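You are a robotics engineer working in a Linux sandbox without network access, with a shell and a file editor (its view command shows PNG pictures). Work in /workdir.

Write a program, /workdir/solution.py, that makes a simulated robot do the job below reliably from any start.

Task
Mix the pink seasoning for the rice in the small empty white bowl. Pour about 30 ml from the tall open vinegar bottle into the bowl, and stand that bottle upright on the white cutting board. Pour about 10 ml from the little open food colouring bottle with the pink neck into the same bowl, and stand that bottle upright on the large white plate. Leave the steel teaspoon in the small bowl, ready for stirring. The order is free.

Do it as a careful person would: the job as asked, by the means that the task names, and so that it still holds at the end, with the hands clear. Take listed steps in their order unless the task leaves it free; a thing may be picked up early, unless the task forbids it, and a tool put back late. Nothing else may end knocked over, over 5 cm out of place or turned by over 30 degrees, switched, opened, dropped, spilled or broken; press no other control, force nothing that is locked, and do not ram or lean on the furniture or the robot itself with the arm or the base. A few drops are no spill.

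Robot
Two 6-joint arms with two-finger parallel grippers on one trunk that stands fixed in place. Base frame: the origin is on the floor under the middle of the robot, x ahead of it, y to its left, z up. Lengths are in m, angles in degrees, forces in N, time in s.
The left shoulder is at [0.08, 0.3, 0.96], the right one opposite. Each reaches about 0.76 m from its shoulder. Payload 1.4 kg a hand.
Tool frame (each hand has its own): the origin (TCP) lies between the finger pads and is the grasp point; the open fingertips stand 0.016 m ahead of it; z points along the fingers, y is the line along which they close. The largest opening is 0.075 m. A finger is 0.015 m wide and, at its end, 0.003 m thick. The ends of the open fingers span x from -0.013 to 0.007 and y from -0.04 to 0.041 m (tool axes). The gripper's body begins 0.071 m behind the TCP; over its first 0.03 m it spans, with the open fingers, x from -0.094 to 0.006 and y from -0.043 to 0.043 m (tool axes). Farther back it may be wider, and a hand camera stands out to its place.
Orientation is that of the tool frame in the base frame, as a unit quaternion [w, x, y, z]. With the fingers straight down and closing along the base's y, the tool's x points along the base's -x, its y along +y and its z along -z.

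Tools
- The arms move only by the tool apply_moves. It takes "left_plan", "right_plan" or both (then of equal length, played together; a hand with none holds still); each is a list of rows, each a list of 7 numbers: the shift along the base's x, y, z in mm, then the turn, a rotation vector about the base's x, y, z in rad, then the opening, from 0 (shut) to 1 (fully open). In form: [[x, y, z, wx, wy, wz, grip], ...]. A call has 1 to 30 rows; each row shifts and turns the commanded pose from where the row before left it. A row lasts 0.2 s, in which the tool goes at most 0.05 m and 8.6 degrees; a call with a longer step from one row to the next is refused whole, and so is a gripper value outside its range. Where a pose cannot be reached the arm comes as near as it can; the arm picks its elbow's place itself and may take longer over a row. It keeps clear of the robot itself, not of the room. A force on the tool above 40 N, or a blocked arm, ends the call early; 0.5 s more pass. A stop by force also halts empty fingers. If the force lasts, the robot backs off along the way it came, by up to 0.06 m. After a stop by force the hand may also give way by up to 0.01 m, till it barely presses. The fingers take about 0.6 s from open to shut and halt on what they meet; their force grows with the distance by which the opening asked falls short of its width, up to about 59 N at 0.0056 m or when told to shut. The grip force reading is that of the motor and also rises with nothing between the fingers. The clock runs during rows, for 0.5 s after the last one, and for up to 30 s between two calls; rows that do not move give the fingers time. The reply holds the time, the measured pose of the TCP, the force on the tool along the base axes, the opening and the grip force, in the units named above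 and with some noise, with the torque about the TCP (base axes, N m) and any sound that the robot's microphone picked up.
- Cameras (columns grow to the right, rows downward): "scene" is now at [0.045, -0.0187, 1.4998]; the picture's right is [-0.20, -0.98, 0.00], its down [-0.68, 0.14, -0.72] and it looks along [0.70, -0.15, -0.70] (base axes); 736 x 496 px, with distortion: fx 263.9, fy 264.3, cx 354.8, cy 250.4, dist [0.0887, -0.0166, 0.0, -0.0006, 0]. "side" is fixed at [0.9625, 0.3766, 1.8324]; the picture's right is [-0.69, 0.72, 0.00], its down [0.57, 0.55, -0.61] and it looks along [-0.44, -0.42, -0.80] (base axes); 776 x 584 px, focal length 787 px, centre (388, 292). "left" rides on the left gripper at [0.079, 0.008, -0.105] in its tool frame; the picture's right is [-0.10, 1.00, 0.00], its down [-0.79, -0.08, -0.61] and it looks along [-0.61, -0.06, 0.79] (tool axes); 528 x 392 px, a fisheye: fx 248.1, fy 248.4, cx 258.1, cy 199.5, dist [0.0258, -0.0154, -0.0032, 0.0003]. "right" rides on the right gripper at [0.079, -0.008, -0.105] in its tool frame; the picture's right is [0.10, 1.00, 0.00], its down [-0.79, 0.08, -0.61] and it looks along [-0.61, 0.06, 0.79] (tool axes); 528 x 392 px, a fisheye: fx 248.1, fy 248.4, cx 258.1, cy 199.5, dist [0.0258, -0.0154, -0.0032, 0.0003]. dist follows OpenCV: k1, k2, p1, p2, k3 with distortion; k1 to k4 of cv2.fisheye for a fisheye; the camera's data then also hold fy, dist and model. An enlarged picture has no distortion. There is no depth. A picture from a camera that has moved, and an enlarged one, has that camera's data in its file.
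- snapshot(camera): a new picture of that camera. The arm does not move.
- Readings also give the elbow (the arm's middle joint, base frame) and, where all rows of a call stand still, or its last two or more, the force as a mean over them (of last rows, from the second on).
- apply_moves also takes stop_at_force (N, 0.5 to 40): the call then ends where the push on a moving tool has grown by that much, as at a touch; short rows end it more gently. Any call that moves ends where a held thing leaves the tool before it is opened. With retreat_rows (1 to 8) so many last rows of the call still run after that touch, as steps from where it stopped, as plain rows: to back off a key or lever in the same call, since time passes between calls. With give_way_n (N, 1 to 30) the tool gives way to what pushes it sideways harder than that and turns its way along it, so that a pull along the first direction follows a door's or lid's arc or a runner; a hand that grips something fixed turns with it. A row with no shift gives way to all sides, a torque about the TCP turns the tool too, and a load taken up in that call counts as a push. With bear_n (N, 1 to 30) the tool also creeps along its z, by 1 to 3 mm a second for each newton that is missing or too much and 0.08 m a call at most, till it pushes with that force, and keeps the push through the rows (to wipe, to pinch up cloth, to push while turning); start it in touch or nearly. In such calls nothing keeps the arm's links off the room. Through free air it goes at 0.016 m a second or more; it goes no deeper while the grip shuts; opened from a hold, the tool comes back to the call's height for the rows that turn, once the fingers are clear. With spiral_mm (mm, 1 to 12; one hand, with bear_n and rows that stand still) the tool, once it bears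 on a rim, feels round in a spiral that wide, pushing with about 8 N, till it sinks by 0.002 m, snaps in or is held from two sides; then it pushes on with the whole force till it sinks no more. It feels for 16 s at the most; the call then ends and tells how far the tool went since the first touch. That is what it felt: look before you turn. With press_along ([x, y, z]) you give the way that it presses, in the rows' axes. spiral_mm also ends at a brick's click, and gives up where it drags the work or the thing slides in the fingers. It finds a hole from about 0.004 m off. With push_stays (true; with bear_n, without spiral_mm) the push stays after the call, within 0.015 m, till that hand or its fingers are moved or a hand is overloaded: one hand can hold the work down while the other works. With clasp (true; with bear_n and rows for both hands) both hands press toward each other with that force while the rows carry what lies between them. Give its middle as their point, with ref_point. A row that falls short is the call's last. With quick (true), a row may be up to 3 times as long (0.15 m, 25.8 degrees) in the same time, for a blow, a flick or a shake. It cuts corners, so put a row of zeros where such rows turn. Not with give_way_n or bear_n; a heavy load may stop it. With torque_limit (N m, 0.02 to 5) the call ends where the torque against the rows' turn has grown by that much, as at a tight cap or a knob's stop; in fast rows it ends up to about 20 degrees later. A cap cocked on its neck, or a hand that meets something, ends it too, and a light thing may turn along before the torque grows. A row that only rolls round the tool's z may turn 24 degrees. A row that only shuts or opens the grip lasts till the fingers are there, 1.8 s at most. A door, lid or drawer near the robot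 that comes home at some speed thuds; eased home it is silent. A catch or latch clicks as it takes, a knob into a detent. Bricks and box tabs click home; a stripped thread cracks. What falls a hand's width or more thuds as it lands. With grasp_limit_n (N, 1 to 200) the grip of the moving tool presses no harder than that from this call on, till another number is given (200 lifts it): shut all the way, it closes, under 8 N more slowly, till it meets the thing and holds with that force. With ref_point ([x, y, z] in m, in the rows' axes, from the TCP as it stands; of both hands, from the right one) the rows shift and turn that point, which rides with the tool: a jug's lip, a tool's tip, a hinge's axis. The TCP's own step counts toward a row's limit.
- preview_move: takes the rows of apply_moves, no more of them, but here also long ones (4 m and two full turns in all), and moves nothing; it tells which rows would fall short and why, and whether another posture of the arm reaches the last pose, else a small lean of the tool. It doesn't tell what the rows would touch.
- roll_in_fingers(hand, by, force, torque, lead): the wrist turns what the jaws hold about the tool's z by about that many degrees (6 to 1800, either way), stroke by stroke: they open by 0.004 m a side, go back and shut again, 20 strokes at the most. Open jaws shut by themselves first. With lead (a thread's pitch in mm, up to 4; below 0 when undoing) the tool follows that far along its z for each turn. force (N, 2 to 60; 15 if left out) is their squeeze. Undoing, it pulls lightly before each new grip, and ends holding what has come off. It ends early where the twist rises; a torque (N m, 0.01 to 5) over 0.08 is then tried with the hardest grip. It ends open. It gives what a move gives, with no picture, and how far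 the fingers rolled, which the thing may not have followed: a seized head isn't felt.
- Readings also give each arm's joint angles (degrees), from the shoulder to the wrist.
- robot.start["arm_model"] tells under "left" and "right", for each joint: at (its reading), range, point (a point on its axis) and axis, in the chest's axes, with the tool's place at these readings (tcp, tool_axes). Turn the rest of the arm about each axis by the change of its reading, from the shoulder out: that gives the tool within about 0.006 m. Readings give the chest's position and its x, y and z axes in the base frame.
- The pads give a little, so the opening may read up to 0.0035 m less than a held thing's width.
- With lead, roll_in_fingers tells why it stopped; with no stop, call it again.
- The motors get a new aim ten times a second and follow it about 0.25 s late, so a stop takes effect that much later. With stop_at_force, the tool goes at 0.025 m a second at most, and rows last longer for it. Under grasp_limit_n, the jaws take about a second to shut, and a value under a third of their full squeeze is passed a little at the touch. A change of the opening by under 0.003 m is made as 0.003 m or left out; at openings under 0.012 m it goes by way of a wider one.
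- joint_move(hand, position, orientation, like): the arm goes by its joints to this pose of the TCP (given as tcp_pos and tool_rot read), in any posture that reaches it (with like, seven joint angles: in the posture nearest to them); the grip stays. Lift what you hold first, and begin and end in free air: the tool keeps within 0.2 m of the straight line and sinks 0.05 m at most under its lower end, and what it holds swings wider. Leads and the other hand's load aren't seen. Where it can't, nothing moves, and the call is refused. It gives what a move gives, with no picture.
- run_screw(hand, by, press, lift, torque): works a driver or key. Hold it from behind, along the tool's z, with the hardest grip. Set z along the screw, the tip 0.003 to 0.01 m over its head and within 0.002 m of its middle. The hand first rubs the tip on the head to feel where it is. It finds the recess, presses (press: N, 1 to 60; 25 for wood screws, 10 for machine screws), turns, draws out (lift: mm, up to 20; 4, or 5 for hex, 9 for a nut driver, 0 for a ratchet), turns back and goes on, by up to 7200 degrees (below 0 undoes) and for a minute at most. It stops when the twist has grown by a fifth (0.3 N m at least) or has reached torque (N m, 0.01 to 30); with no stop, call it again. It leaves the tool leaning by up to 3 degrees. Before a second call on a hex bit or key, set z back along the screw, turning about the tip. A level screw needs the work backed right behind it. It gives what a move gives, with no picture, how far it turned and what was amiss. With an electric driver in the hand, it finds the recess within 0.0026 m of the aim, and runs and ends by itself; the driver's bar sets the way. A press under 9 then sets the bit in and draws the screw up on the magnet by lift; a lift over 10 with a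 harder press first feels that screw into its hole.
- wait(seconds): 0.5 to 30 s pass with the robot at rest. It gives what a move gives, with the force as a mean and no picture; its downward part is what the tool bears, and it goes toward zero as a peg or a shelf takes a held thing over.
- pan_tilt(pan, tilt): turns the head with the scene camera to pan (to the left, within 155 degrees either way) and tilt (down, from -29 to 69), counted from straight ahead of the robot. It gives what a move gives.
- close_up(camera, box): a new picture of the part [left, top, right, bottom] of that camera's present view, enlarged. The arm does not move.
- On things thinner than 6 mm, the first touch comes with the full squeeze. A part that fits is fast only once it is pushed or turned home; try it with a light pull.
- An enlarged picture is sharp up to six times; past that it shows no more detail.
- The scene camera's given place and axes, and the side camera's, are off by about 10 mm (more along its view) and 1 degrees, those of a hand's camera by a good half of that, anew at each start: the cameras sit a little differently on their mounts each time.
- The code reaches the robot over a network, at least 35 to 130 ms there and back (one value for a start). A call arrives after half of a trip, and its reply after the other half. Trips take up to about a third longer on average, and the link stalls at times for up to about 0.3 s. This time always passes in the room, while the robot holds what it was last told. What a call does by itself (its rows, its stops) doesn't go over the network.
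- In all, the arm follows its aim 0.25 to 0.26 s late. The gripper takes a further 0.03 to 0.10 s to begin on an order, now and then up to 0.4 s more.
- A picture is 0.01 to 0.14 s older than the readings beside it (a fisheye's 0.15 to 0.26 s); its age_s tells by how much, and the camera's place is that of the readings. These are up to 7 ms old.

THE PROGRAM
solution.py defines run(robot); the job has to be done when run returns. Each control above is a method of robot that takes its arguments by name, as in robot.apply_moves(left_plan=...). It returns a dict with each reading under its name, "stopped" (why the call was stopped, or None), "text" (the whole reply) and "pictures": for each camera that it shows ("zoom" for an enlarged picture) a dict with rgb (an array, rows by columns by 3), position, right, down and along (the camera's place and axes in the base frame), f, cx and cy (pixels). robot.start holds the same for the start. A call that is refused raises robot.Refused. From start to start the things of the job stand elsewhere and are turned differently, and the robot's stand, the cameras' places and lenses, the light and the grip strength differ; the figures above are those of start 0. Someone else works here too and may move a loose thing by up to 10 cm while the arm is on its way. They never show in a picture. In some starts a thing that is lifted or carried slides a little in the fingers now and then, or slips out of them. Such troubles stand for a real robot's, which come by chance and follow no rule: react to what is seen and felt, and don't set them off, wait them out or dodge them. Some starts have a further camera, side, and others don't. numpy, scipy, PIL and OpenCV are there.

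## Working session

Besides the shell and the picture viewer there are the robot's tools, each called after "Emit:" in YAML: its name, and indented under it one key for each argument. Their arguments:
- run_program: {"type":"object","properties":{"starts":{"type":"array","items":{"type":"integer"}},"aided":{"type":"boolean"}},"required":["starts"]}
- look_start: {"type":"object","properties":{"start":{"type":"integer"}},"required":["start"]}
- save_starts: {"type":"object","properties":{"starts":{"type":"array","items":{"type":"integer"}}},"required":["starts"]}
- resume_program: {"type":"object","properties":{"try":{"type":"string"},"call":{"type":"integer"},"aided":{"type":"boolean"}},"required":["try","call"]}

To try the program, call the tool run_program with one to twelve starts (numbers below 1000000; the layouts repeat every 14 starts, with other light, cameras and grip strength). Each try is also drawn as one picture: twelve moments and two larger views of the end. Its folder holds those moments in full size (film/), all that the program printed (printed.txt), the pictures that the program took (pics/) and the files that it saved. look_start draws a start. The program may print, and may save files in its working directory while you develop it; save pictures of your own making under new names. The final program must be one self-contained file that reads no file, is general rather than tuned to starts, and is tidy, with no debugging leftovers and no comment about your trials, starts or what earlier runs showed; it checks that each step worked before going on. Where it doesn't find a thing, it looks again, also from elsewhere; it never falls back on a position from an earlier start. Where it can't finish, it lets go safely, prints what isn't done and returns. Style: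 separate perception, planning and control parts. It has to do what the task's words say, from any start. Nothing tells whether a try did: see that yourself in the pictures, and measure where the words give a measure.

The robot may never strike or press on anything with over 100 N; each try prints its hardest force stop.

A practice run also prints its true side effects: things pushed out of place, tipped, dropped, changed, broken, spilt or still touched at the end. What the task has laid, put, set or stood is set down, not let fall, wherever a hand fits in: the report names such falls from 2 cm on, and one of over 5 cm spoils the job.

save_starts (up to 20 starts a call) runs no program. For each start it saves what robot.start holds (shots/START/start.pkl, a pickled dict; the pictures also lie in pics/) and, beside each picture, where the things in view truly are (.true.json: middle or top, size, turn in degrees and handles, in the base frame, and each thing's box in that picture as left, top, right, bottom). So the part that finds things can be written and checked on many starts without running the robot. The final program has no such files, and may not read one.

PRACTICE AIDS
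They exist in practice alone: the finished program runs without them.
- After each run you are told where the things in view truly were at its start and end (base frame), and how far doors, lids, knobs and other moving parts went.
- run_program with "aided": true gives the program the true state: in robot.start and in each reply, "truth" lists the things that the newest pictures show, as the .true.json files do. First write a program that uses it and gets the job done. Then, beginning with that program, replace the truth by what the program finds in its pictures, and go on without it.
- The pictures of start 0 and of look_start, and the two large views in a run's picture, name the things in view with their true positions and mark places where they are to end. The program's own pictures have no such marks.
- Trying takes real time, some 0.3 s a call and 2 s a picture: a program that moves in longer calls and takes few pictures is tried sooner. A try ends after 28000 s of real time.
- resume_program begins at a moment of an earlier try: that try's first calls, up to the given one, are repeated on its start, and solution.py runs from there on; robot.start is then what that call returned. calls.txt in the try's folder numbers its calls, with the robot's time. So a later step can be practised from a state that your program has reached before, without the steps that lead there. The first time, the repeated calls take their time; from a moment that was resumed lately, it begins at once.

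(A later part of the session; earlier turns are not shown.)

```bash
cd /workdir/dev; cat parts/30_planning.py
```

```text
# ======================================================================================
# Planning
# ======================================================================================

HEADINGS = np.arange(-180, 180, 7.5)
APPROACH_SLOPE = 32          # the hand comes down on a bottle this steeply
STATIONS = (0.13, 0.11, 0.06, 0.0)  # where it stops and looks on the way in
HOVER = 0.03                 # a held bottle starts and ends its travel this high
LIFT_LOST = 0.0035           # how much of a lift friction may take, for each N of the load
POUR_REST, POUR_READY = 60, 70  # tilts of a bottle: drawn back, and with the lip in its place
POUR_FIRST, POUR_END = 82, 95   # tilts between which a part-filled bottle begins to run
POUR_CREEP = 0.3             # least rise of the tilt after a pour that has given nothing
EXTRA_CARRY = 2.0            # cost of standing a bottle down and taking it up once more
SPOON_HOVER = 0.06


@dataclass
class Load:
    """A thing in the hand, with its pose in the tool frame."""
    name: str
    hold: np.ndarray
    width: float
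    opening: float  # how far the fingers open to take or leave it
    cost: float = 0.0
    secure: bool = True

    def tool_for(self, pose):
        return pose @ inv(self.hold)

    def has_slid_to_neck(self, width):
        """Fingers that close well below a bottle's width have slid up to its shoulder or neck."""
        return self.name in BOTTLES and width < 0.8 * self.width

    def take_by_neck(self, width):
        """Moves the hold up to where the bottle is about this wide."""
        bottle = BOTTLES[self.name]
        height = bottle.height * np.interp(width / bottle.radius, (0.8, 1.6), (0.85, 0.7))
        self.hold = self.hold @ shift(z=place(inv(self.hold))[2] - height)
        self.width, self.secure = width, False


@dataclass
class Pour:
    """A way to tip a bottle about its lip. Its fields may be arrays of candidates."""
    bottle: Bottle
    bowl: np.ndarray
    toward: float   # heading of the mouth
    twist: float    # 0 with the hand on top of the bottle
    above: float    # height of the lip over the rim
    dx: float       # the lip's offset from the middle of the bowl
    dy: float
    aside: tuple = (0, 0, 0)  # how far it draws back between pours

    def lip(self):
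        return (shift(*place(self.bowl)) @ shift(self.dx, self.dy) @ turn(Z, self.toward)
                @ shift(-0.004, 0, BOWL_RIM + self.above))

    def pose(self, angle):
        lift = self.bottle.height * np.maximum(np.cos(np.radians(angle)) - 0.17, 0)
        back = np.clip((POUR_READY - angle) / (POUR_READY - POUR_REST), 0, 1)
        return (shift(*(back * part for part in self.aside)) @ self.lip() @ shift(z=lift) @ turn(Y, angle)
                @ shift(-self.bottle.mouth, 0, -self.bottle.height) @ turn(Z, self.twist))


def bottle_loads(bottle):
    return [Load(bottle.name, inv(shift(beyond, 0, height) @ turn(Y, pitch) @ LEVEL_TOOL),
                 2 * bottle.radius, min(2 * bottle.radius + 0.028, OPENING), cost)
            for beyond, height, pitch, cost in bottle.grips]


def centred(hold, bottle):
    """The nearest pose that a bottle can have between shut fingers."""
    middle = hold @ shift(z=bottle.stripes[1])
    axis = middle[:3, 2]
    return stepped(middle, [0, -middle[1, 3], 0], np.cross(axis, axis * [1, 0, 1])) @ shift(z=-bottle.stripes[1])


def slip_between(a, b):
    """How far a thing has slid (m) and turned (degrees) in the fingers from one hold to another."""
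    return norm(place(inv(a)) - place(inv(b))), tilt(inv(a) @ b)


def is_secure(hold, bottle):
    """Tells whether the fingers are well round the bottle, neither at its edge nor too deep."""
    beyond, _, height = place(inv(hold))
    pitch = tilt(hold) - 90
    return (-0.014 < beyond < 0.017 and abs(height - bottle.grips[0][1]) < 0.016 + 0.05 * bottle.height
            and abs(pitch - bottle.grips[0][2]) < 20)


def stand_off(stand, distance):
    """The frame of a standing bottle, drawn back along the way that the hand comes in."""
    slope = np.radians(APPROACH_SLOPE)
    return stand @ shift(-np.cos(slope) * distance, 0, np.sin(slope) * distance)


def park_pose(hand):
    outward = turn(Z, 60 if hand == "left" else -60)
    return shift(*SHOULDER[hand]) @ outward @ shift(0.38, 0, 0.22) @ turn(Y, 12) @ LEVEL_TOOL


def cheapest(cost):
    index = np.unravel_index(np.argmin(cost), cost.shape)
    return cost[index], index


@dataclass
class Planner:
    """Chooses poses and routes for one hand among the things."""
    hand: str
    as_read: Callable  # from the hand's true poses to those that its joints have to take
    things: dict
    eye: np.ndarray    # where the scene camera is

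    def without(self, *names):
        return replace(self, things={name: pose for name, pose in self.things.items() if name not in names})

    # ---- costs ----

    def arm_balls(self, joints, opening):
        parts = (FOREARM_BALLS, WRIST_BALLS, hand_balls(opening))
        centres = [carry(pose, balls[:, :3]) for pose, balls in zip(links(self.hand, joints), parts)]
        return np.concatenate(centres, -2), np.concatenate(parts)[:, 3]

    def gap_to_things(self, centres, radii):
        x, y, z = np.moveaxis(centres.astype(np.float32), -1, 0)
        gap = np.full(x.shape, np.inf, np.float32)
        for name in self.things.keys() & BULK.keys():
            for along, height, ring, thickness in BULK[name]:
                cx, cy, cz = place(self.things[name] @ shift(along, 0, height)).tolist()
                out = np.sqrt((x - cx) ** 2 + (y - cy) ** 2) - ring
                np.minimum(gap, np.sqrt(out ** 2 + (z - cz) ** 2) - thickness, out=gap)
        return (gap - radii).min(-1)

    def gap_to_counter(self, centres, radii):
        ground = COUNTER + BOARD_TOP * on_board(self.things["board"], centres, -0.01)
        return (centres[..., 2] - ground - radii).min(-1)

    @staticmethod
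    def load_balls(load, tools):
        balls = np.array([(x, 0, z, thickness) for x, z, _, thickness in BULK[load.name]])
        return carry(tools @ load.hold, balls[:, :3]), balls[:, 3]

    @staticmethod
    def tightness(gap, scale, least=0.0):
        return np.where(gap > least, 3 * np.exp(-np.maximum(gap, 0) / scale), np.inf)

    def cost(self, tools, opening, load=None, low_tips=False):
        """Cost of ways (..., step, 4, 4): it grows near obstacles and joint limits."""
        joints, room = joints_for(self.hand, tools)
        room_as_read = joints_for(self.hand, self.as_read(tools))[1].min(-1)
        cost = self.tightness(room.min(-1), 7, least=2)
        cost[...] = (cost + 3 * np.exp(-np.maximum(room_as_read, -20) / 7)) / 2
        able = np.isfinite(cost)
        if able.any():
            centres, radii = self.arm_balls(joints[able], opening)
            gap = self.gap_to_things(centres, radii)
            if load:
                gap = np.minimum(gap, self.gap_to_things(*self.load_balls(load, tools[able])))
            solid = radii > (0.0085 if low_tips else 0)
            under = self.gap_to_counter(centres[..., solid, :], radii[solid])
            cost[able] += (self.tightness(gap.min(-1), 0.012, least=0.002)
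                           + self.tightness(under.min(-1), 0.006))
        return cost

    # ---- bottles ----

    def stands(self, load, spots):
        """Poses (spot, heading) in which the hand takes or leaves a bottle, and their costs."""
        stands = shift(*np.transpose(spots))[:, None] @ turn(Z, HEADINGS)
        free = self.without(load.name)
        way_in = stand_off(stands[..., None, :, :], np.array([0, 0.03, 0.06, 0.095, STATIONS[0]]))
        way_up = shift(z=HOVER) @ stands[..., None, :, :]
        cost = free.cost(load.tool_for(np.concatenate([way_in, way_up], -3)), load.opening)
        aslant = (HEADINGS - heading(spots - SHOULDER[self.hand])[:, None] + 180) % 360 - 180
        return stands, cost + 0.3 * (aslant / 60) ** 2

    def pick(self, load):
        stands, cost = self.stands(load, place(self.things[load.name])[None])
        cost, index = cheapest(cost)
        return cost + load.cost, stands[index]

    def goal_spots(self, bottle):
        """Spots on the bottle's board or plate, and what each costs for being off the middle."""
        if bottle.goal == "board":
            x, y = grid(np.arange(-0.09, 0.091, 0.01), np.arange(-0.14, 0.141, 0.02))
            to_edge, top = (BOARD_SIZE / 2 - np.abs(np.c_[x, y])).min(-1), BOARD_TOP
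        else:
            x, y = grid(*[np.arange(-0.032, 0.033, 0.008)] * 2)
            to_edge, top = PLATE_FLAT - np.hypot(x, y), PLATE_TOP
        spots = carry(self.things[bottle.goal], np.stack([x, y, top + 0 * x], -1))
        cost = 3 * self.tightness(to_edge - bottle.radius, 0.012, least=0.01) + (np.hypot(x, y) / 0.12) ** 2
        return spots[np.isfinite(cost)], cost[np.isfinite(cost)]

    def put(self, bottle, load):
        spots, edge = self.goal_spots(bottle)
        stands, cost = self.stands(load, spots)
        crowd = self.without(bottle.name, bottle.goal).gap_to_things(spots[:, None], bottle.radius)
        cost, index = cheapest(cost + (edge + self.tightness(crowd, 0.012, least=0.015))[:, None])
        return cost, stands[index]

    def put_for(self, other, bottle, load):
        """A free spot on the counter from which the other planner's hand can take the bottle up."""
        x, y = grid(np.arange(0.43, 0.65, 0.03), np.arange(-0.2, 0.3, 0.03))
        spots = np.stack([x, y, COUNTER + 0 * x], -1)
        gap = self.without(bottle.name).gap_to_things(spots[:, None] + [0, 0, 0.01], bottle.radius)
        free = (gap > 0.025) & ~on_board(self.things["board"], spots, -bottle.radius - 0.02)
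        for name, radius in (("plate", PLATE_RADIUS), ("bowl", BOWL_RADIUS)):
            free &= apart(shift(x, y), self.things[name]) > radius + bottle.radius + 0.025
        if not free.any():
            return np.inf, None
        stands, cost = self.stands(load, spots[free])
        onward = other.stands(bottle_loads(bottle)[0], spots[free])[1].min(-1)
        cost, index = cheapest(cost + onward[:, None])
        return cost, stands[index]

    def pour_cost(self, pour, load):
        angles = np.array([POUR_REST, 65, POUR_READY, 80, 88, POUR_END])
        return self.without(load.name).cost(load.tool_for(pour.pose(angles)), load.width, load)

    def pour(self, bottle, load):
        """A pour that keeps the hand off the bowl and the stream, and the pool in sight."""
        toward, twist, above, nearer = grid(HEADINGS, np.arange(-70, 71, 10),
                                            (0.03, 0.038, 0.046, 0.056), (0, 0.015))
        dx, dy, _ = circle(nearer, 0, heading(SHOULDER[self.hand] - place(self.things["bowl"]))).T
        choices = toward, twist, above, dx, dy
        pours = Pour(bottle, self.things["bowl"], *(values[:, None] for values in choices))
        cost = self.pour_cost(pours, load)
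        able = np.flatnonzero(np.isfinite(cost))
        cost[able] += self.tightness(self.gap_to_stream(bottle, load, twist[able]), 0.004, least=0.006)
        cost[able] += self.pool_hidden(load.tool_for(pours.pose(POUR_REST)[able, 0]), load) ** 2
        cost += 40 * (above - 0.03) + 50 * nearer + (twist / 70) ** 4
        cost, index = cheapest(cost)
        pour = Pour(bottle, self.things["bowl"], *(values[index] for values in choices))
        return cost, replace(pour, aside=self.drawn_back(pour, load))

    @staticmethod
    def gap_to_stream(bottle, load, twist):
        """How far beside the stream the edge of the lower finger passes the bottle's mouth."""
        edge = carry(inv(load.hold), FINGER_EDGE)
        beyond_axis = np.interp(bottle.height, edge[:, 2], edge[:, 0])
        angle = np.radians(np.abs(twist))
        return bottle.radius * np.cos(angle) - beyond_axis * np.sin(angle)

    def drawn_back(self, pour, load):
        """How far the bottle draws back between pours, to leave the pool in full view."""
        asides = np.array(grid(*[np.arange(-0.06, 0.061, 0.015)] * 2, (0, 0.02, 0.04)))
        pours = replace(pour, aside=asides[..., None])
        cost = self.pour_cost(pours, load) + 200 * (asides ** 2).sum(0)
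        cost += 6 * self.pool_hidden(load.tool_for(pours.pose(POUR_REST)[:, 0]), load)
        return asides[:, np.argmin(cost)]

    def pool_hidden(self, tools, load):
        """The part of the pool's edge that arm and bottle hide from the scene camera."""
        arm = self.arm_balls(joints_for(self.hand, tools)[0], load.width)
        held = self.load_balls(load, tools)
        centres, radii = np.concatenate([arm[0], held[0]], -2), np.concatenate([arm[1], held[1]])
        bowl = place(self.things["bowl"])
        sights = bowl + circle(0.038, 0.017, heading(bowl - self.eye) + np.arange(-110, 111, 10)) - self.eye
        offsets = centres - self.eye
        along = offsets @ (sights / norm(sights, axis=-1, keepdims=True)).T
        aside = (offsets ** 2).sum(-1, keepdims=True) - along ** 2
        return (aside < (radii[:, None] + 0.004) ** 2).any(-2).mean(-1)

    # ---- spoon ----

    def lay(self, load):
        """The spoon's pose in the bowl: scoop on the floor, handle just over the rim."""
        toward, slope, roll = grid(HEADINGS, (41, 46, 52, 58), np.arange(-45, 46, 15))
        poses = (shift(*place(self.things["bowl"])) @ turn(Z, toward) @ shift(-0.014, 0, BOWL_FLOOR + 0.004)
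                 @ turn(Y, -slope) @ turn(X, roll) @ shift(z=-0.008))
        tools = load.tool_for(shift(z=np.array([0, 0.03, SPOON_HOVER])) @ poses[:, None])
        cost = self.without("spoon").cost(tools, 0.02) + (slope - 40) * 0.04 + (roll / 40) ** 2
        cost, index = cheapest(cost)
        return cost, poses[index]

    def take_spoon(self):
        """A grip on the handle, fingertips on the counter, with which the spoon can be laid."""
        options = []
        for along, toward, pitch in zip(*grid((0.072, 0.095, 0.112), (0, 180), np.arange(46, 111, 8))):
            lean = np.arange(-30, 31, 6)
            grips = (shift(along) @ turn(X, lean) @ turn(Z, toward) @ turn(Y, pitch) @ LEVEL_TOOL
                     @ shift(z=-0.016))
            tools = shift(z=np.array([0, 0.03, SPOON_HOVER])) @ (self.things["spoon"] @ grips)[:, None]
            for opening, narrow in ((0.036, 0), (0.024, 1.5)):
                cost, index = cheapest(self.without("spoon").cost(tools, opening, low_tips=True) + (lean / 12) ** 2)
                cost += narrow + ((pitch - 80) / 50) ** 2 + ((along - 0.095) / 0.018) ** 2
                options.append((cost, Load("spoon", inv(grips[index]), 0.008, opening)))
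        best = np.inf, None
        for cost, load in sorted(options, key=lambda option: option[0]):
            if cost < best[0]:
                best = min(best, (cost + self.lay(load)[0], load), key=lambda option: option[0])
        return best

    def spoon_lookouts(self, load, camera):
        """Poses near the grip, in the spoon's frame, from which the hand's camera sees the whole spoon.

        The shiny handle may look like the counter from one of them, and stand out from the next.
        """
        along, up = np.arange(-0.06, 0.061, 0.01), np.array([[0.085], [0.11], [SPOON_HOVER], [0.135]])
        poses = load.tool_for(shift(along, 0, up))
        ends = carry(inv(poses), place(shift(np.array([-0.02, SPOON_LENGTH + 0.02]))))
        cut_off = ~camera.shows(camera.pixels(ends)).all(-1)
        cost = self.without("spoon").cost((self.things["spoon"] @ poses)[:, :, None], load.opening, low_tips=True)
        cost += 6 * cut_off + 300 * along ** 2
        return [poses[k, cost[k].argmin()] for k in range(len(up)) if np.isfinite(cost[k].min())]

    def lookouts(self):
        """Poses from which the hand's camera looks down on the counter, the easiest first."""
        x, y = grid((0.46, 0.58), np.arange(-0.3, 0.31, 0.15))
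        toward, pitch, height = grid(HEADINGS, (75, 90), (0.12, 0.17))
        tools = (shift(x, y, COUNTER)[:, None] @ turn(Z, toward) @ shift(0.03, 0, height)
                 @ turn(Y, pitch) @ LEVEL_TOOL)
        cost = self.cost(tools[:, :, None], OPENING)
        return [tools[k, cost[k].argmin()] for k in np.argsort(cost.min(1)) if cost[k].min() < 2]

    # ---- travel ----

    def route(self, start, goal, opening, load=None):
        """Joint angles from start to goal, by way of poses above, nearer the shoulder or beside them."""
        for asides in (((0,), (0,)), ((0,), (-0.1, 0.1)), ((-0.1, 0.1), (0,)), ((-0.1, 0.1), (-0.1, 0.1))):
            cost, corners = self.best_route((start, goal), asides, opening, load)
            if np.isfinite(cost):
                return corners
        raise Setback(f"no free way for the {self.hand} arm")

    def best_route(self, poses, asides, opening, load):
        ends, vias = [], []
        for end, aside in zip(poses, asides):
            back, aside, up = grid((0, 0.08, 0.16), aside, (0, 0.04, 0.08, 0.13, 0.19))
            detours = carry(turn(Z, heading(place(end) - SHOULDER[self.hand])), place(shift(-back, aside, up)))
            joints, room = joints_for(self.hand, np.concatenate([[end], shift(*detours.T) @ end]))
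            ends.append(joints[0])
            vias.append(joints[room > min(room[0], 3) - 1e-6])
        first, second = grid(range(len(vias[0])), range(len(vias[1])))
        corners = np.stack(np.broadcast_arrays(ends[0], vias[0][first], vias[1][second], ends[1]), 1)
        legs = [corners[:, [k]] + (corners[:, [k + 1]] - corners[:, [k]]) * np.linspace(0, 1, count)[:, None]
                for k, count in enumerate((6, 24, 6))]
        joints = np.concatenate(legs, 1)
        free = self.without(load.name) if load else self
        centres, radii = free.arm_balls(joints, opening)
        tools = links(self.hand, joints)[2]
        gap = np.minimum(free.gap_to_things(centres, radii), free.gap_to_counter(centres, radii))
        cost = np.abs(np.diff(corners, axis=1)).max(-1).sum(-1) / 100
        if load:
            held = self.load_balls(load, tools)
            gap = np.minimum(gap, np.minimum(free.gap_to_things(*held), free.gap_to_counter(*held)))
            cost += np.maximum(tilt(tools @ load.hold).max(-1) - POUR_REST - 5, 0) * 0.3 * (load.name in BOTTLES)
        least = min(gap[0, 0], gap[0, -1], 0.008) - 0.004
        cost += 3 * self.tightness(gap.min(-1), 0.015, least) + 6 * np.exp(-np.maximum(gap, 0) / 0.02).mean(-1)
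        cost, index = cheapest(cost)
        return cost, corners[index]


@dataclass
class Errand:
    """One grip on a bottle: which hand takes it, how, and whether that hand is to pour."""
    cost: float
    hand: str
    load: Load
    stand: np.ndarray
    pours: bool


def plan_errand(planners, bottle, to_pour):
    """The next grip on a bottle. Where one hand cannot do all, it passes the bottle on."""
    options = []
    for hand, planner in planners.items():
        for load in bottle_loads(bottle):
            rest = min(planner.put(bottle, load)[0], 2 * EXTRA_CARRY if to_pour else np.inf)
            rest += planner.pour(bottle, load)[0] if to_pour else 0
            options.append((hand, load, *planner.pick(load), rest))
    errands = []
    for hand, load, cost, stand, rest in options:
        passed_on = 2 * EXTRA_CARRY + min(option[-1] for option in options if option[0] != hand)
        errands.append(Errand(cost + min(rest, passed_on), hand, load, stand, to_pour and rest <= passed_on))
    return min(errands, key=lambda errand: errand.cost)


class Dosing:
    """Keeps count of what a bottle has given, and chooses the tilt of each short pour."""

    def __init__(self, bottle):
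        self.bottle, self.before, self.poured = bottle, None, 0.0
        self.was_on_target = False
        self.closed = False  # once it is, what the bowl gains is not from this bottle
        self.angles = dict.fromkeys(HANDS, POUR_FIRST)  # the hands do not feel a tilt alike

    @property
    def on_target(self):
        return self.poured > 0.91 * self.bottle.dose

    @property
    def near_enough(self):
        """Too little is missing to take the bottle up again. A full dose stands unless clearly disproved."""
        return self.poured > (0.76 if self.was_on_target else 0.87) * self.bottle.dose

    def note(self, volume):
        """Takes in the bowl's content, and gives how much it has gained."""
        self.before = volume if self.before is None else self.before
        gain, self.poured = volume - self.before - self.poured, volume - self.before
        self.was_on_target |= self.on_target
        return max(gain, 0)

    def portion_of(self, missing):
        """Equal portions leave no small rest, which would hang at the lip."""
        return missing / max(np.ceil(missing / self.bottle.portion), 1)

    def advance(self, hand, gain):
        """Sets the next tilt from what the last pour has yielded.

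        What has failed to run may all come at once, so the tilt then grows by less.
        """
        bottle, missing = self.bottle, self.bottle.dose - self.poured
        if gain > 0.45 * self.portion_of(missing + gain):
            self.angles[hand] += (self.portion_of(missing) - bottle.runs_on * gain) / bottle.per_degree
        else:
            self.angles[hand] += max(0.3 * missing / bottle.per_degree, POUR_CREEP)

    def back_off(self, hand, degrees):
        """The tilt is no longer sure by this much."""
        self.angles[hand] = max(self.angles[hand] - degrees, POUR_FIRST)
```

```bash
cd /workdir/dev; sed -n 1,330p parts/20_perception.py
```

```text
# ======================================================================================
# Perception
# ======================================================================================

class View:
    """A picture with its camera: lens data, and the camera's pose (x right, y down, z ahead)."""

    def __init__(self, picture, pose=None):
        self.picture = picture
        self.rgb = np.asarray(picture["rgb"], np.float32)
        self.focal = np.array([picture["f"], picture.get("fy", picture["f"])], float)
        self.centre = np.array([picture["cx"], picture["cy"]], float)
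        self.pose = self.given_pose(picture) if pose is None else pose

    @staticmethod
    def given_pose(picture):
        pose = shift(*picture["position"])
        axes = np.array([picture["right"], picture["down"], picture["along"]], float)
        pose[:3, :3] = Rotation.from_matrix(axes.T).as_matrix()
        return pose

    def pixels(self, points):
        local = (points - place(self.pose)) @ self.pose[:3, :3]
        aside, ahead = local[..., :2], local[..., 2:]
        k = self.picture.get("dist")
        if self.picture.get("model") == "fisheye":
            out = np.maximum(norm(aside, axis=-1, keepdims=True), 1e-9)
            angle = np.arctan2(out, ahead)
            flat = aside / out * angle * np.polyval([*k[::-1], 1], angle ** 2)
        else:
            flat = aside / np.maximum(ahead, 1e-3)
            if k is not None:
                flat = flat * np.polyval([k[4], k[1], k[0], 1], (flat ** 2).sum(-1, keepdims=True))
        return flat * self.focal + self.centre

    def shows(self, pixels):
        return ((pixels > 1) & (pixels < np.subtract(self.rgb.shape[1::-1], 2))).all(-1)

    def sample(self, image, points):
        """The values of an image of this view at the given points of the room."""
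        pixels = self.pixels(points)
        return map_coordinates(image, (pixels[..., 1], pixels[..., 0]), order=1, mode="nearest")

    def box_round(self, points):
        """The box round these points, cut to the picture."""
        pixels = self.pixels(points).reshape(-1, 2)
        size = np.array(self.rgb.shape[1::-1])
        low = np.clip(pixels.min(0), 0, size - 24)
        return [int(value) for value in (*low, *np.clip(pixels.max(0), low + 24, size))]


def joined(views, focal=900.0):
    """One picture from enlarged parts of the same camera's view."""
    corners = np.array([(np.array([(0, 0), view.rgb.shape[1::-1]]) - view.centre) / view.focal for view in views])
    low, high = corners[:, 0].min(0) * focal, corners[:, 1].max(0) * focal
    size = tuple(int(value) for value in high - low)
    total = np.zeros((*size[::-1], 4), np.float32)
    for view in views:
        scale = focal / view.focal
        matrix = np.c_[np.diag(scale), -low - view.centre * scale]
        inside = np.pad(np.ones(np.subtract(view.rgb.shape[:2], 2), np.float32), 1)
        weight = cv2.distanceTransform(inside.astype(np.uint8), cv2.DIST_L1, 3)[..., None]
        total += cv2.warpAffine(np.concatenate([view.rgb * weight, weight], -1), matrix, size)
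    rgb = total[..., :3] / np.maximum(total[..., 3:], 1e-3)
    return View({"rgb": rgb, "f": focal, "cx": -low[0], "cy": -low[1]}, views[0].pose)


# ---- general tools: find a shape roughly in a plan view, then fit its lines exactly ----

def brightness(view):
    return np.log(view.rgb.mean(-1) + 10)


def tint(view, absorbed):
    """How much darker one colour channel is than both others: green for pink, blue for yellow."""
    others = np.delete(view.rgb, absorbed, -1).min(-1)
    return np.log((others + 30) / (view.rgb[..., absorbed] + 30))


def best_of(matches):
    return max(matches, key=lambda match: match[0])


def blurred(image, cells):
    return cv2.GaussianBlur(image, (0, 0), cells)


class PlanView:
    """What a camera sees on one level, laid out as a map of a part of the counter."""

    def __init__(self, view, z, area, margin, cell):
        self.cell = cell
        x, y = (np.arange(low - margin, high + margin, cell) for low, high in area.T)
        self.points = np.stack(np.broadcast_arrays(x[:, None], y, z), -1)
        self.searched = ((self.points[..., :2] >= area[0]) & (self.points[..., :2] <= area[1])).all(-1)
        self.pixels = view.pixels(self.points).astype(np.float32)
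        self.inside = view.shows(self.pixels)

    def of(self, image):
        return cv2.remap(image, self.pixels, None, cv2.INTER_LINEAR, borderMode=cv2.BORDER_REPLICATE)

    def best_match(self, evidence, parts, turns=(0,)):
        """The score and pose at which the weakest part of a shape fits best.

        A part is two sets of points: where there should be evidence, and where there should not.
        """
        half = int(max(norm(points, axis=1).max() for part in parts for points in part) / self.cell) + 2
        evidence = evidence.astype(np.float32)
        best = -np.inf, None
        for angle in turns:
            score = np.where(self.searched, np.inf, -1)
            for part in parts:
                kernel = np.zeros((2 * half + 1,) * 2, np.float32)
                for points, sign in zip(part, (1, -1)):
                    cells = np.rint(carry(turn(Z, angle), points)[:, :2] / self.cell).astype(int) + half
                    np.add.at(kernel, tuple(cells.T), sign / len(points))
                score = np.minimum(score, cv2.filter2D(evidence, -1, kernel, borderType=cv2.BORDER_CONSTANT))
            index = np.unravel_index(score.argmax(), score.shape)
            if score[index] > best[0]:
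                best = score[index], shift(*self.points[index][:2], COUNTER) @ turn(Z, angle)
        return best


@dataclass
class Lines:
    """Lines on a thing, in its frame: points and their directions.

    With a width they are stripes brighter than both sides; without, edges brighter on the left.
    """
    points: np.ndarray
    directions: np.ndarray
    width: float = 0.0
    contrast: float = 0.02

    @staticmethod
    def arcs(radius, z, degrees, *look):
        return Lines(circle(radius, z, degrees), circle(1, 0, degrees + 90), *look)


def trace(view, images, lines, pose, reach):
    """Looks across each point of the lines: where the line truly is, its normal, and if it was found.

    At each point the image counts in which the line is clearest.
    """
    points = carry(pose, lines.points)
    pixels = view.pixels(points)
    along = view.pixels(points + 1e-4 * lines.directions @ pose[:3, :3].T) - pixels
    scale = norm(view.pixels(points + 1e-4 * view.pose[:3, 1]) - pixels, axis=-1, keepdims=True) / 1e-4
    normals = along[:, ::-1] * [-1, 1] / norm(along, axis=-1, keepdims=True) * scale
    step = 0.0002
    side = max(int(lines.width / step), 4)
    offsets = np.arange(-int(reach / step) - side, int(reach / step) + side + 1) * step
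    across = pixels[:, None] + normals[:, None] * offsets[:, None]
    values = [map_coordinates(image, (across[..., 1], across[..., 0]), order=1, mode="nearest") for image in images]
    values = gaussian_filter1d(values, side / 3)
    before, middle, after = values[..., :-2 * side], values[..., side:-side], values[..., 2 * side:]
    response = (middle - np.maximum(before, after) if lines.width else before - after).max(0)
    offsets = offsets[side:-side]
    best = (response * (1 - 0.4 * (offsets / reach) ** 2)).argmax(1)
    near = np.abs(offsets - offsets[best, None]) < side * step
    peak = np.maximum(response - 0.6 * response[np.arange(len(best)), best, None], 0) * near + 1e-12
    offset = (peak * offsets).sum(1) / peak.sum(1)
    found = (response[np.arange(len(best)), best] > lines.contrast) & view.shows(pixels)
    return pixels + normals * offset[:, None], normals / scale ** 2, found


def nudged(pose, change):
    """The pose shifted (m) and turned (degrees) in its own frame."""
    return pose @ stepped(np.eye(4), change[:3], np.radians(change[3:]))


def robust_fit(misses, values, noise, outlier):
    """Values that make the misses small. Each value is expected within about 1 of zero."""
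    unit = np.eye(len(values))
    for _ in range(6):
        miss = misses(values)
        slopes = np.array([(misses(values + 1e-4 * step) - miss) / 1e-4 for step in unit])
        weighted = slopes / (1 + (miss / outlier) ** 2) ** 2 / noise ** 2
        values = values - np.linalg.solve(weighted @ slopes.T + unit, weighted @ miss + values)
    return values


def fit_lines(view, images, lines_at, start, spread, reaches, expected=None):
    """Fits a thing's pose to its lines. Gives the pose and, line by line, which points were seen.

    The spread tells how far each of the six freedoms may plausibly lie from the expected pose.
    """
    expected = start if expected is None else expected
    move, spin = step_between(np.eye(4), inv(expected) @ start)
    spread = np.asarray(spread, float)
    change = np.r_[move, np.degrees(spin)] / np.maximum(spread, 1e-9) * (spread > 0)
    for reach in reaches:
        pose = nudged(expected, change * spread)
        traces = [(lines.points, *trace(view, images, lines, pose, reach)) for lines in lines_at(pose)]
        points, targets, normals, found = (np.concatenate(column) for column in zip(*traces))

        def misses(values):
            pixels = view.pixels(carry(nudged(expected, values * spread), points))
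            return ((pixels - targets) * normals).sum(-1) * found

        change = robust_fit(misses, change, 0.0004, reach / 2)
    seen = found & (np.abs(misses(change)) < reaches[-1] / 2)
    return nudged(expected, change * spread), np.split(seen, np.cumsum([len(part[0]) for part in traces])[:-1])


# ---- the things, as the scene camera sees them ----

WORK_AREA = np.array([(0.30, -0.55), (0.80, 0.55)])
FARTHER = {"board": 0.1, "vinegar": 0.12}  # how far behind that area a thing may seem to be
ROUND = np.arange(0, 360, 10)


def area_round(pose, reach):
    return place(pose)[:2] + np.array([[-reach], [reach]])


def middle_of(name, pose):
    return pose @ shift(SPOON_LENGTH / 2) if name == "spoon" else pose


def rim_lines(radius, z):
    return Lines.arcs(radius, z, np.arange(0, 360, 4.0))


def board_lines():
    x, y = BOARD_SIZE / 2
    part = np.linspace(-0.85, 0.85, 24)
    sides = [(turn(Z, angle), out, long) for angle, out, long in ((0, x, y), (90, y, x), (180, x, y), (270, y, x))]
    points = [carry(side, place(shift(out, part * long, BOARD_TOP))) for side, out, long in sides]
    return Lines(np.concatenate(points), np.repeat([side[:3, 1] for side, _, _ in sides], len(part), 0))


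OUTLINES = {"bowl": rim_lines(BOWL_RADIUS, BOWL_RIM), "plate": rim_lines(PLATE_RADIUS, PLATE_RIM),
            "board": board_lines()}


def outline(name, eye, pose):
    """The edge of the board, plate or bowl; of the bowl also its body, as far as it stands out below the rim."""
    eye, lines = carry(inv(pose), eye[None])[0], [OUTLINES[name]]
    for radius, z, slopes in BOWL_BENDS if name == "bowl" else ():
        limits = np.arccos(np.clip((radius + np.multiply(slopes, eye[2] - z)) / norm(eye[:2]), -1, 1))
        arc = np.degrees(np.linspace(*limits, 8))
        lines.append(Lines.arcs(radius, z, heading(eye) + np.r_[arc, -arc]))
    return lines


def whiteness(view, name):
    """Images that set a white thing off from its ground; the bowl is a little blue as well."""
    light, blue = brightness(view), np.log((view.rgb[..., 2] + 10) / (view.rgb[..., 0] + 10))
    return [light, light + 2 * blue] if name == "bowl" else [light]


def fit_outline(view, name, pose, spread, reaches):
    """How much of an outline is seen close to a pose, and where exactly."""
    pose, seen = fit_lines(view, whiteness(view, name), lambda pose: outline(name, place(view.pose), pose),
                           pose, spread, reaches)
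    return np.concatenate(seen).mean(), pose


def on_counter(view, name, pose):
    """The pose on the counter that lies on the same line of sight."""
    height = OUTLINES[name].points[0, 2]
    eye, sight = place(view.pose), place(pose @ shift(z=height)) - place(view.pose)
    middle = eye + sight * (COUNTER + height - eye[2]) / sight[2]
    return shift(*middle[:2], COUNTER) @ turn(Z, heading(pose[:3, 0]))


def find_outline(view, name, area):
    """The board, plate or bowl, by its outline. The camera's distance is not taken for exact."""
    lines, lights = OUTLINES[name], whiteness(view, name)
    size, height = norm(lines.points[0, :2]), lines.points[0, 2]
    fits = []
    for nearer in (-0.018, 0.0, 0.018, 0.036):
        plan = PlanView(view, COUNTER + height + nearer, area, size + 0.05, 0.001 + size / 45)
        inward = np.cross([0, 0, 1], lines.directions) * 1.5 * plan.cell
        for light in lights:
            relief = blurred(plan.of(light), 0.8) - blurred(plan.of(light), 3)
            pose = plan.best_match(np.tanh(relief / 0.025), [(lines.points + inward, lines.points - inward)],
                                   np.arange(-90, 90, 2.5) if name == "board" else (0,))[1]
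            fits.append(fit_outline(view, name, shift(z=nearer) @ pose, (0.03, 0.03, 0.02, 0, 0, 10),
                                    (4 * plan.cell, 0.006, 0.004 if name == "bowl" else 0.006)))
    seen, pose = best_of(fits)
    return seen, on_counter(view, name, pose)


def find_ring(view, bottle, area, foot):
    """An upright bottle with its foot at the given height, by its neck ring."""
    radius, height = bottle.ring
    plan = PlanView(view, foot + height, area, 0.03, 0.001)
    colour = blurred(plan.of(tint(view, bottle.absorbs)), 0.8)
    thin = cv2.morphologyEx(colour, cv2.MORPH_TOPHAT, np.ones((9, 9), np.uint8))
    beside = np.r_[circle(radius - 0.006, 0, ROUND), circle(radius + 0.006, 0, ROUND)]
    score, pose = plan.best_match(np.tanh(thin / 0.2), [(circle(radius, 0, ROUND), beside)])
    return score, shift(z=foot - COUNTER) @ pose


def find_cap(view, bottle, area, hidden):
    plan = PlanView(view, COUNTER + 0.012, area, 0.035, 0.002)
    colour = np.tanh(np.maximum(plan.of(tint(view, bottle.absorbs)), 0) / 0.4) * (plan.of(hidden) == 0)
    top = np.r_[circle(0.4 * bottle.mouth, 0, ROUND), circle(bottle.mouth, 0, ROUND)]
    return plan.best_match(colour, [(top, circle(bottle.mouth + 0.016, 0, ROUND))])


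def spoon_parts():
    """Both flanks of the scoop, the handle and its end, about the middle of the spoon."""
    x, y = grid(np.arange(-0.016, SPOON_LENGTH + 0.018, 0.001), np.arange(-0.03, 0.0301, 0.001))
    scoop = (np.hypot((x - 0.022) / 0.022, y / 0.0145) - 1) * 0.0145
    handle = np.hypot(x - np.clip(x, 0.04, SPOON_LENGTH - 0.003), y) - 0.003
    clear = (np.minimum(scoop, handle) > 0.006) & (np.minimum(scoop, handle) < 0.014)
    parts = [((scoop < 0) & (side * y > 0.005), clear & (x < 0.065)) for side in (1, -1)]
    parts += [((handle < 0) & (x > 0.05), clear & (x > 0.05)),
              ((handle < 0) & (x > 0.11), clear & (x > SPOON_LENGTH))]
    points = place(shift(x - SPOON_LENGTH / 2, y))
    return [(points[on], points[off]) for on, off in parts]


def covered(view, things):
    """Where in the picture these things are."""
    mask = np.zeros(view.rgb.shape[:2], np.uint8)
    for name in things:
        points = (OUTLINES[name].points * 1.05 if name == "board" else
                  np.concatenate([circle(r + thickness + 0.002, z, ROUND) for _, z, r, thickness in BULK[name]]))
        pixels = np.clip(view.pixels(carry(things[name], points)), -4000, 4000)
        cv2.fillConvexPoly(mask, cv2.convexHull(pixels.astype(np.int32)), 1)
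    return mask


def find_spoon(view, area, hidden, turns=range(0, 360, 6)):
    """The spoon on the counter, by its glints and dark reflections on the even grey ground."""
    plan = PlanView(view, COUNTER + 0.006, area, SPOON_LENGTH / 2 + 0.02, 0.0015)
```

```bash
cd /workdir/dev; sed -n 330,650p parts/20_perception.py
```

```text
    plan = PlanView(view, COUNTER + 0.006, area, SPOON_LENGTH / 2 + 0.02, 0.0015)
    light = plan.of(blurred(brightness(view), 0.5))
    glitter = np.sqrt(blurred((blurred(light, 0.5) - blurred(light, 1.6)) ** 2, 1))
    ground = np.log(cv2.medianBlur(plan.of(view.rgb).astype(np.uint8), 31) + 10.0)
    ground -= np.median(ground[plan.searched & plan.inside], 0)
    bare = (np.ptp(ground, axis=-1) < 0.1) & (ground.mean(-1) > -0.6) & (plan.of(hidden) == 0) & plan.inside
    glitter /= np.clip(5 * np.median(glitter[plan.searched]), 0.015, 0.04)
    score, pose = plan.best_match(np.where(bare, np.tanh(glitter), 0.35), spoon_parts(), turns)
    return score, pose @ shift(-SPOON_LENGTH / 2)


def refit_outline(view, name, pose, free=False):
    """Follows an outline from a known pose. If free, distance and tilt are fitted too,
    which takes out the camera's own error."""
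    spread = (0.02, 0.02, 0.02, 0.7, 0.7, 0) if free else (0.005, 0.005, 0.001, 0, 0, 1)
    return fit_outline(view, name, pose, spread, (0.006, 0.003, 0.0015 if name == "bowl" else 0.003))


def pool_covered(view, bowl):
    """The part of the dark pool's middle in which something bright is seen."""
    level, green = 0.02, view.rgb[..., 1]
    x, y = grid(*[np.arange(-0.032, 0.0321, 0.001)] * 2)
    points = place(shift(x, y, level))[np.hypot(x, y) < 0.032]
    eye = carry(inv(bowl), place(view.pose)[None])[0]
    at_rim = points + (eye - points) * (BOWL_RIM - level) / (eye[2] - level)
    in_sight = points[norm(at_rim[:, :2], axis=-1) < BOWL_RADIUS - 0.008]
    wall = np.median(view.sample(green, carry(bowl, circle(*BOWL_INSIDE[-1], ROUND))))
    return (view.sample(green, carry(bowl, in_sight)) > 0.45 * wall).mean()


def pool_volume(view, bowl):
    """The coloured liquid in the bowl, from how far it reaches up the far and side walls. None if unclear."""
    angles = heading(place(bowl) - place(view.pose)) + np.arange(-110, 111, 4)
    radii = np.arange(0.008, BOWL_INSIDE[-1, 0], 0.0001)
    walls = circle(radii, np.interp(radii, *BOWL_INSIDE.T), angles[:, None])
    green = gaussian_filter1d(view.sample(view.rgb[..., 1], carry(bowl, walls)), 2, axis=1)
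    profile = np.median(green, 0) / np.percentile(green, 85)
    if profile[:40].mean() > 0.5:
        return 0.0
    near = np.abs(radii - radii[np.argmax(profile > 0.5)]) < 0.004
    shores = []
    for line in green[:, near]:
        steepest = (line[10:] - line[:-10]).argmax() + 5
        darkest = line[:steepest].argmin()
        dry = line[steepest:steepest + 30].max()
        shores.append(radii[near][darkest + np.argmax(line[darkest:] > 0.9 * line[darkest] + 0.1 * dry)])
    across = circle(1, 0, angles)[:, :2]

    def misses(values):
        return np.median(shores) + 0.01 * values[0] + 0.0005 * across @ values[1:] - shores

    values = robust_fit(misses, np.zeros(3), 0.001, 0.0015)
    if profile.max() < 0.5 or (np.abs(misses(values)) < 0.001).mean() < 0.4:
        return None
    return np.interp(np.median(shores) + 0.01 * values[0], *BOWL_SCALE.T)


# ---- the things, as a hand camera sees them; poses are in the tool frame ----

def fingertips(views):
    """Pixels of both fingertips in each of two pictures that differ only in the opening."""
    first, second = (blurred(brightness(view), 1) for view in views)
    change = first - second - np.median(first - second)
    tips = []
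    for darker in (-change, change):
        mask = (darker > 0.3 * np.percentile(darker, 98)).astype(np.uint8)
        mask = cv2.morphologyEx(mask, cv2.MORPH_OPEN, np.ones((3, 3), np.uint8))
        _, labels, stats, _ = cv2.connectedComponentsWithStats(mask)
        parts = sorted((top, k) for k, (_, top, _, _, size) in enumerate(stats) if k and size > mask.size / 300)
        tips += sorted((np.nonzero(labels[top:top + 5] == k)[1].mean(), top) for top, k in parts[:2])
    return np.array(tips, float)


def camera_mount(views, widths, nominal):
    """Where the camera truly sits on the hand, from where it sees the fingertips. None if unclear."""
    seen = fingertips(views)
    tips = np.array([(0.006, side * (width / 2 + 0.0017), 0.0155) for width in widths for side in (-1, 1)])
    spread = np.array([0.007, 0.007, 0.007, 0.7, 0.7, 0.7])
    if seen.shape != (4, 2):
        return None

    def misses(values):
        return (View(views[0].picture, nudged(nominal, values * spread)).pixels(tips) - seen).ravel()

    values = robust_fit(misses, np.zeros(6), 1.0, 100)
    return nudged(nominal, values * spread) if np.abs(misses(values)).max() < 3 and norm(values) < 5 else None


def fingers_in(view, opening):
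    """Where in the picture the fingers are."""
    mask = np.zeros(view.rgb.shape[:2], np.uint8)
    x, out, z = np.array([(0.008, -0.002, 0.018), (0.008, 0.006, 0.018), (0.008, -0.002, -0.05),
                          (0.008, 0.03, -0.05), (-0.09, -0.002, -0.05), (-0.05, -0.002, -0.03)]).T
    for side in (1, -1):
        pixels = view.pixels(place(shift(x, side * (opening / 2 + out), z)))
        cv2.fillConvexPoly(mask, cv2.convexHull(pixels.astype(np.int32)), 1)
    return cv2.dilate(mask, np.ones((int(0.04 * view.focal[0]) | 1,) * 2, np.uint8))


def bottle_lines(bottle, eye, pose):
    """Arcs of the label's two stripes and the neck ring, and the stripes' ends at the outline.

    They are given about the middle of the upper stripe, which is near where the bottle is gripped.
    Where the palm may hide the near side of the ring, its far side is taken.
    """
    local = carry(inv(pose), eye[None])[0]
    low, ring = np.subtract((bottle.stripes[0], bottle.ring[1]), bottle.stripes[1])
    span = np.degrees(np.arccos(min(bottle.radius / norm(local[:2]), 0.9))) * np.array([-1, 1])
    facing = heading(local) + np.linspace(*(0.85 * span), 24)
    sight = place(pose @ shift(z=ring)) - eye
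    behind_palm = sight[0] < 0 and eye[2] - sight[2] * eye[0] / sight[0] < -0.045
    arcs = [Lines.arcs(bottle.radius, z, facing, 0.003, 0.03) for z in (low, 0)]
    arcs.append(Lines.arcs(bottle.ring[0], ring, facing + 180 * behind_palm, 0.003, 0.03))
    ends = [Lines(circle(bottle.radius - 0.0014, z, heading(local) + span), np.array([(0, 0, 1), (0, 0, -1)]))
            for z in (low, 0)]
    return arcs + 4 * ends


def find_bottle(view, bottle, expected, held):
    """How well a bottle's two clearest arcs are seen near where it is expected, and its pose."""
    expected, eye = expected @ shift(z=bottle.stripes[1]), place(view.pose)
    per_mm = 0.001 * view.focal[0] / norm(place(expected) - eye)
    colour = blurred(tint(view, bottle.absorbs), 0.5 * per_mm)
    thin = cv2.morphologyEx(colour, cv2.MORPH_TOPHAT, np.ones((int(9 * per_mm) | 1,) * 2, np.uint8))
    evidence = blurred(np.tanh(np.maximum(thin - 0.02, 0) / 0.08), 0.8 * per_mm)
    if held:
        x, z, pitch = grid(np.arange(-0.021, 0.022, 0.003), np.arange(-0.05, 0.051, 0.002), np.arange(-36, 37, 2))
        changes, spread = shift(x, 0, z) @ turn(Y, pitch), (0.012, 0.003, 0.03, 2, 15, 0)
    else:
        x, y, z, roll = grid(np.arange(-0.056, 0.057, 0.008), np.arange(-0.06, 0.061, 0.004),
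                             np.arange(-0.044, 0.045, 0.002), (-4, 0, 4))
        changes, spread = shift(x, y, z) @ turn(X, roll), (0.03, 0.03, 0.03, 3, 3, 0)
    score = np.exp(-(norm(place(changes), axis=-1) / 0.1) ** 2 - (tilt(changes) / 80) ** 2)
    for lines, floor in zip(bottle_lines(bottle, eye, expected), (0.1, 0.1, 0.4)):
        on, over, under = (carry(expected @ changes, lines.points[1::3] + (0, 0, up)) for up in (0, 0.004, -0.004))
        line = view.sample(evidence, on) - np.maximum(view.sample(evidence, over), view.sample(evidence, under))
        score *= floor + np.where(view.shows(view.pixels(on)), np.maximum(line, 0), 0.15).mean(-1)
    fits, ends = [], place(shift(z=np.array([-0.4, 0.4]) * bottle.height))
    for _ in range(8):
        start = changes[score.argmax()]
        score[norm(carry(changes, ends) - carry(start, ends), axis=-1).max(-1) < 0.008] = 0
        pose, seen = fit_lines(view, [colour], lambda pose: bottle_lines(bottle, eye, pose), expected @ start, spread,
                               (0.004, 0.003, 0.002, 0.0015), expected)
        arcs = np.mean(seen[:3], 1)
        unlikely = 0 if held else (tilt(inv(expected) @ pose) / 12) ** 2
        fits.append((arcs.sum() + np.median(arcs) + 0.5 * np.mean(seen[3:]) - unlikely, np.median(arcs), pose))
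    _, seen, pose = best_of(fits)
    return seen, pose @ shift(z=-bottle.stripes[1])


# ---- the cameras ----

CLEAR = {"board": 0.72, "plate": 0.7, "bowl": 0.6, "vinegar": 0.4, "colouring": 0.34,
         "pink cap": 0.36, "yellow cap": 0.36, "spoon": 0.45}  # scores from which a thing counts as seen
HEAD_POSES = ((0, 48), (16, 52), (-16, 52), (0, 42))


class Scene:
    """Where the things are, as the scene camera sees them."""

    def __init__(self, link):
        self.link = link
        self.things = {}
        self.offsets = {}    # from this camera's places to each hand's
        self.sightings = {}  # what a hand's camera has found and this one has yet to confirm
        self.wide = self.exact_bowl = None

    def turn_head(self, pan, down):
        self.link.call("pan_tilt", pan=pan, tilt=down)
        self.wide, self.exact_bowl = View(self.link.snapshot("scene")), None

    def offset(self, hand):
        """A hand that has not looked for itself yet goes by what the other has found."""
        return self.offsets.get(hand, next(iter(self.offsets.values()), np.eye(4)))

    def for_hand(self, hand):
        return {name: self.offset(hand) @ pose for name, pose in self.things.items()}

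    def agree(self, hand, name, pose):
        """Takes in that a hand's camera finds the thing at this pose.

        Well off its expected place it may have been moved, so this camera has to see it as well.
        """
        self.sightings[name] = hand, pose
        known = middle_of(name, self.things[name])
        if apart(middle_of(name, pose), self.offset(hand) @ known) > 0.015:
            score, now = self.find(self.overview(), name, area_round(known, 0.04))
            if score < CLEAR[name] or apart(middle_of(name, now), known) > 0.008:
                raise Setback(f"the {name} is not quite where it was expected")
        self.match_sighting(name)

    def match_sighting(self, name):
        if name in self.sightings:
            hand, pose = self.sightings.pop(name)
            self.offsets[hand] = shift(*place(middle_of(name, pose) - middle_of(name, self.things[name]))[:2])

    def support(self, pose):
        """What a bottle at this place stands on, and at which height."""
        if apart(pose, self.things["plate"]) < PLATE_FLAT:
            return "plate", COUNTER + PLATE_TOP
        if on_board(self.things["board"], place(pose)[None], 0.02)[0]:
            return "board", COUNTER + BOARD_TOP
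        return "counter", COUNTER

    def on_goal(self, bottle):
        return self.support(self.things[bottle.name])[0] == bottle.goal

    def enlarge(self, points):
        return View(self.link.close_up("scene", self.wide.box_round(points)))

    def overview(self):
        halves = [[(0.31, a, COUNTER), (0.31, b, COUNTER), (0.96, a, COUNTER), (0.96, b, COUNTER),
                   (0.90, b, COUNTER + 0.21)] for a, b in ((0.52, -0.02), (0.02, -0.52))]
        return joined([self.enlarge(np.array(corners)) for corners in halves])

    def find(self, view, name, area):
        area = area + [(0, 0), (FARTHER.get(name, 0), 0)]
        if name in OUTLINES:
            return find_outline(view, name, area)
        if name in BOTTLES:
            pose = find_ring(view, BOTTLES[name], area, COUNTER)[1]
            foot = self.support(pose)[1] if {"plate", "board"} <= self.things.keys() else COUNTER
            return find_ring(view, BOTTLES[name], area_round(pose, 0.02), foot)
        over = ("bowl", *BOTTLES) if name in CAPS else CLEAR.keys() - {"spoon"}
        hidden = covered(view, {other: self.things[other] for other in over if other in self.things})
        return find_cap(view, CAPS[name], area, hidden) if name in CAPS else find_spoon(view, area, hidden)

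    def update(self, view, names, area=WORK_AREA):
        """Finds the named things anew. Gives those that are not seen."""
        unseen = []
        for name in names:
            score, pose = self.find(view, name, area)
            if score > CLEAR[name]:
                self.things[name] = pose
                self.match_sighting(name)
            else:
                unseen.append(name)
        return unseen

    def view_of(self, name):
        size = norm(OUTLINES[name].points[:, :2], axis=1).max() + 0.025
        return self.enlarge(carry(self.things[name], circle(size, np.array([[0], [0.06]]), ROUND)))

    def check_unmoved(self, name):
        """Makes sure that the board, plate or bowl is still in its place; a part of it may be hidden."""
        view = self.view_of(name)
        seen, pose = refit_outline(view, name, self.things[name], free=True)
        if seen < 0.35 or apart(on_counter(view, name, pose), self.things[name]) > 0.012:
            raise Setback(f"the {name} is not seen where it was")

    def bowl_in_full_view(self):
        view = self.view_of("bowl")
        seen, self.exact_bowl = refit_outline(view, "bowl", self.things["bowl"], free=True)
        if seen < CLEAR["bowl"]:
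            raise Setback("the bowl is not in clear view")
        return view

    def pool(self):
        """How much liquid is in the bowl, which has been seen in full view and must not have moved."""
        view = self.view_of("bowl")
        seen, bowl = refit_outline(view, "bowl", self.exact_bowl)
        if seen < 0.3 or apart(bowl, self.exact_bowl) > 0.005:
            raise Setback("the bowl is not seen where it was")
        return pool_volume(view, bowl)

    def spoon_in_bowl(self):
        view = self.bowl_in_full_view()
        return pool_covered(view, self.exact_bowl) > 0.04


class HandCamera:
    """The camera on an arm's hand."""

    def __init__(self, link, arm):
        self.link, self.arm = link, arm
        picture = link.snapshot(arm.hand)
        self.wide = View(picture, inv(arm.reading()) @ View.given_pose(picture))

    def look(self, points=None):
        """A view in the tool frame: enlarged round the points, if they fill only a part of it."""
        box = None if points is None else self.wide.box_round(points)
        if box is None or box[3] - box[1] > 290:
            return View(self.link.snapshot(self.arm.hand), self.wide.pose)
        return View(self.link.close_up(self.arm.hand, box), self.wide.pose)

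    def look_at_fingertips(self):
        return self.look(place(shift(*grid((-0.03, 0.03), (-0.065, 0.065), (-0.01, 0.03)))))

    def calibrate(self, views, widths):
        mount = camera_mount(views, widths, self.wide.pose)
        self.wide.pose = self.wide.pose if mount is None else mount
        return mount is not None

    def room_view(self, points=None):
        """A view in the base frame, and where the fingers are in it."""
        view = self.look(None if points is None else carry(inv(self.arm.pose()), points))
        return View(view.picture, self.arm.pose() @ view.pose), fingers_in(view, self.arm.width())

    def bottle(self, bottle, expected, held, margin=0.02):
        """The bottle's pose in the tool frame."""
        for extra in (margin, margin + 0.018):
            side = bottle.radius + extra
            frame = place(shift(0, *grid((-side, side), (bottle.stripes[0] - extra, bottle.ring[1] + extra))))
            seen, pose = find_bottle(self.look(carry(expected, frame)), bottle, expected, held)
            if seen > 0.55:
                return pose
        raise Setback(f"the {self.arm.hand} hand's camera does not find the {bottle.name} bottle")

    def spoon(self, expected):
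        """The pose of the spoon on the counter, in the base frame. None if it is not clearly seen."""
        around = place(shift(*grid((-0.04, SPOON_LENGTH + 0.05), (-0.06, 0.06))))
        view, hidden = self.room_view(carry(expected, around))
        score, pose = find_spoon(view, area_round(middle_of("spoon", expected), 0.045), hidden,
                                 heading(expected[:3, 0]) + np.arange(-18, 19, 2))
        return pose if score > 0.38 else None
```

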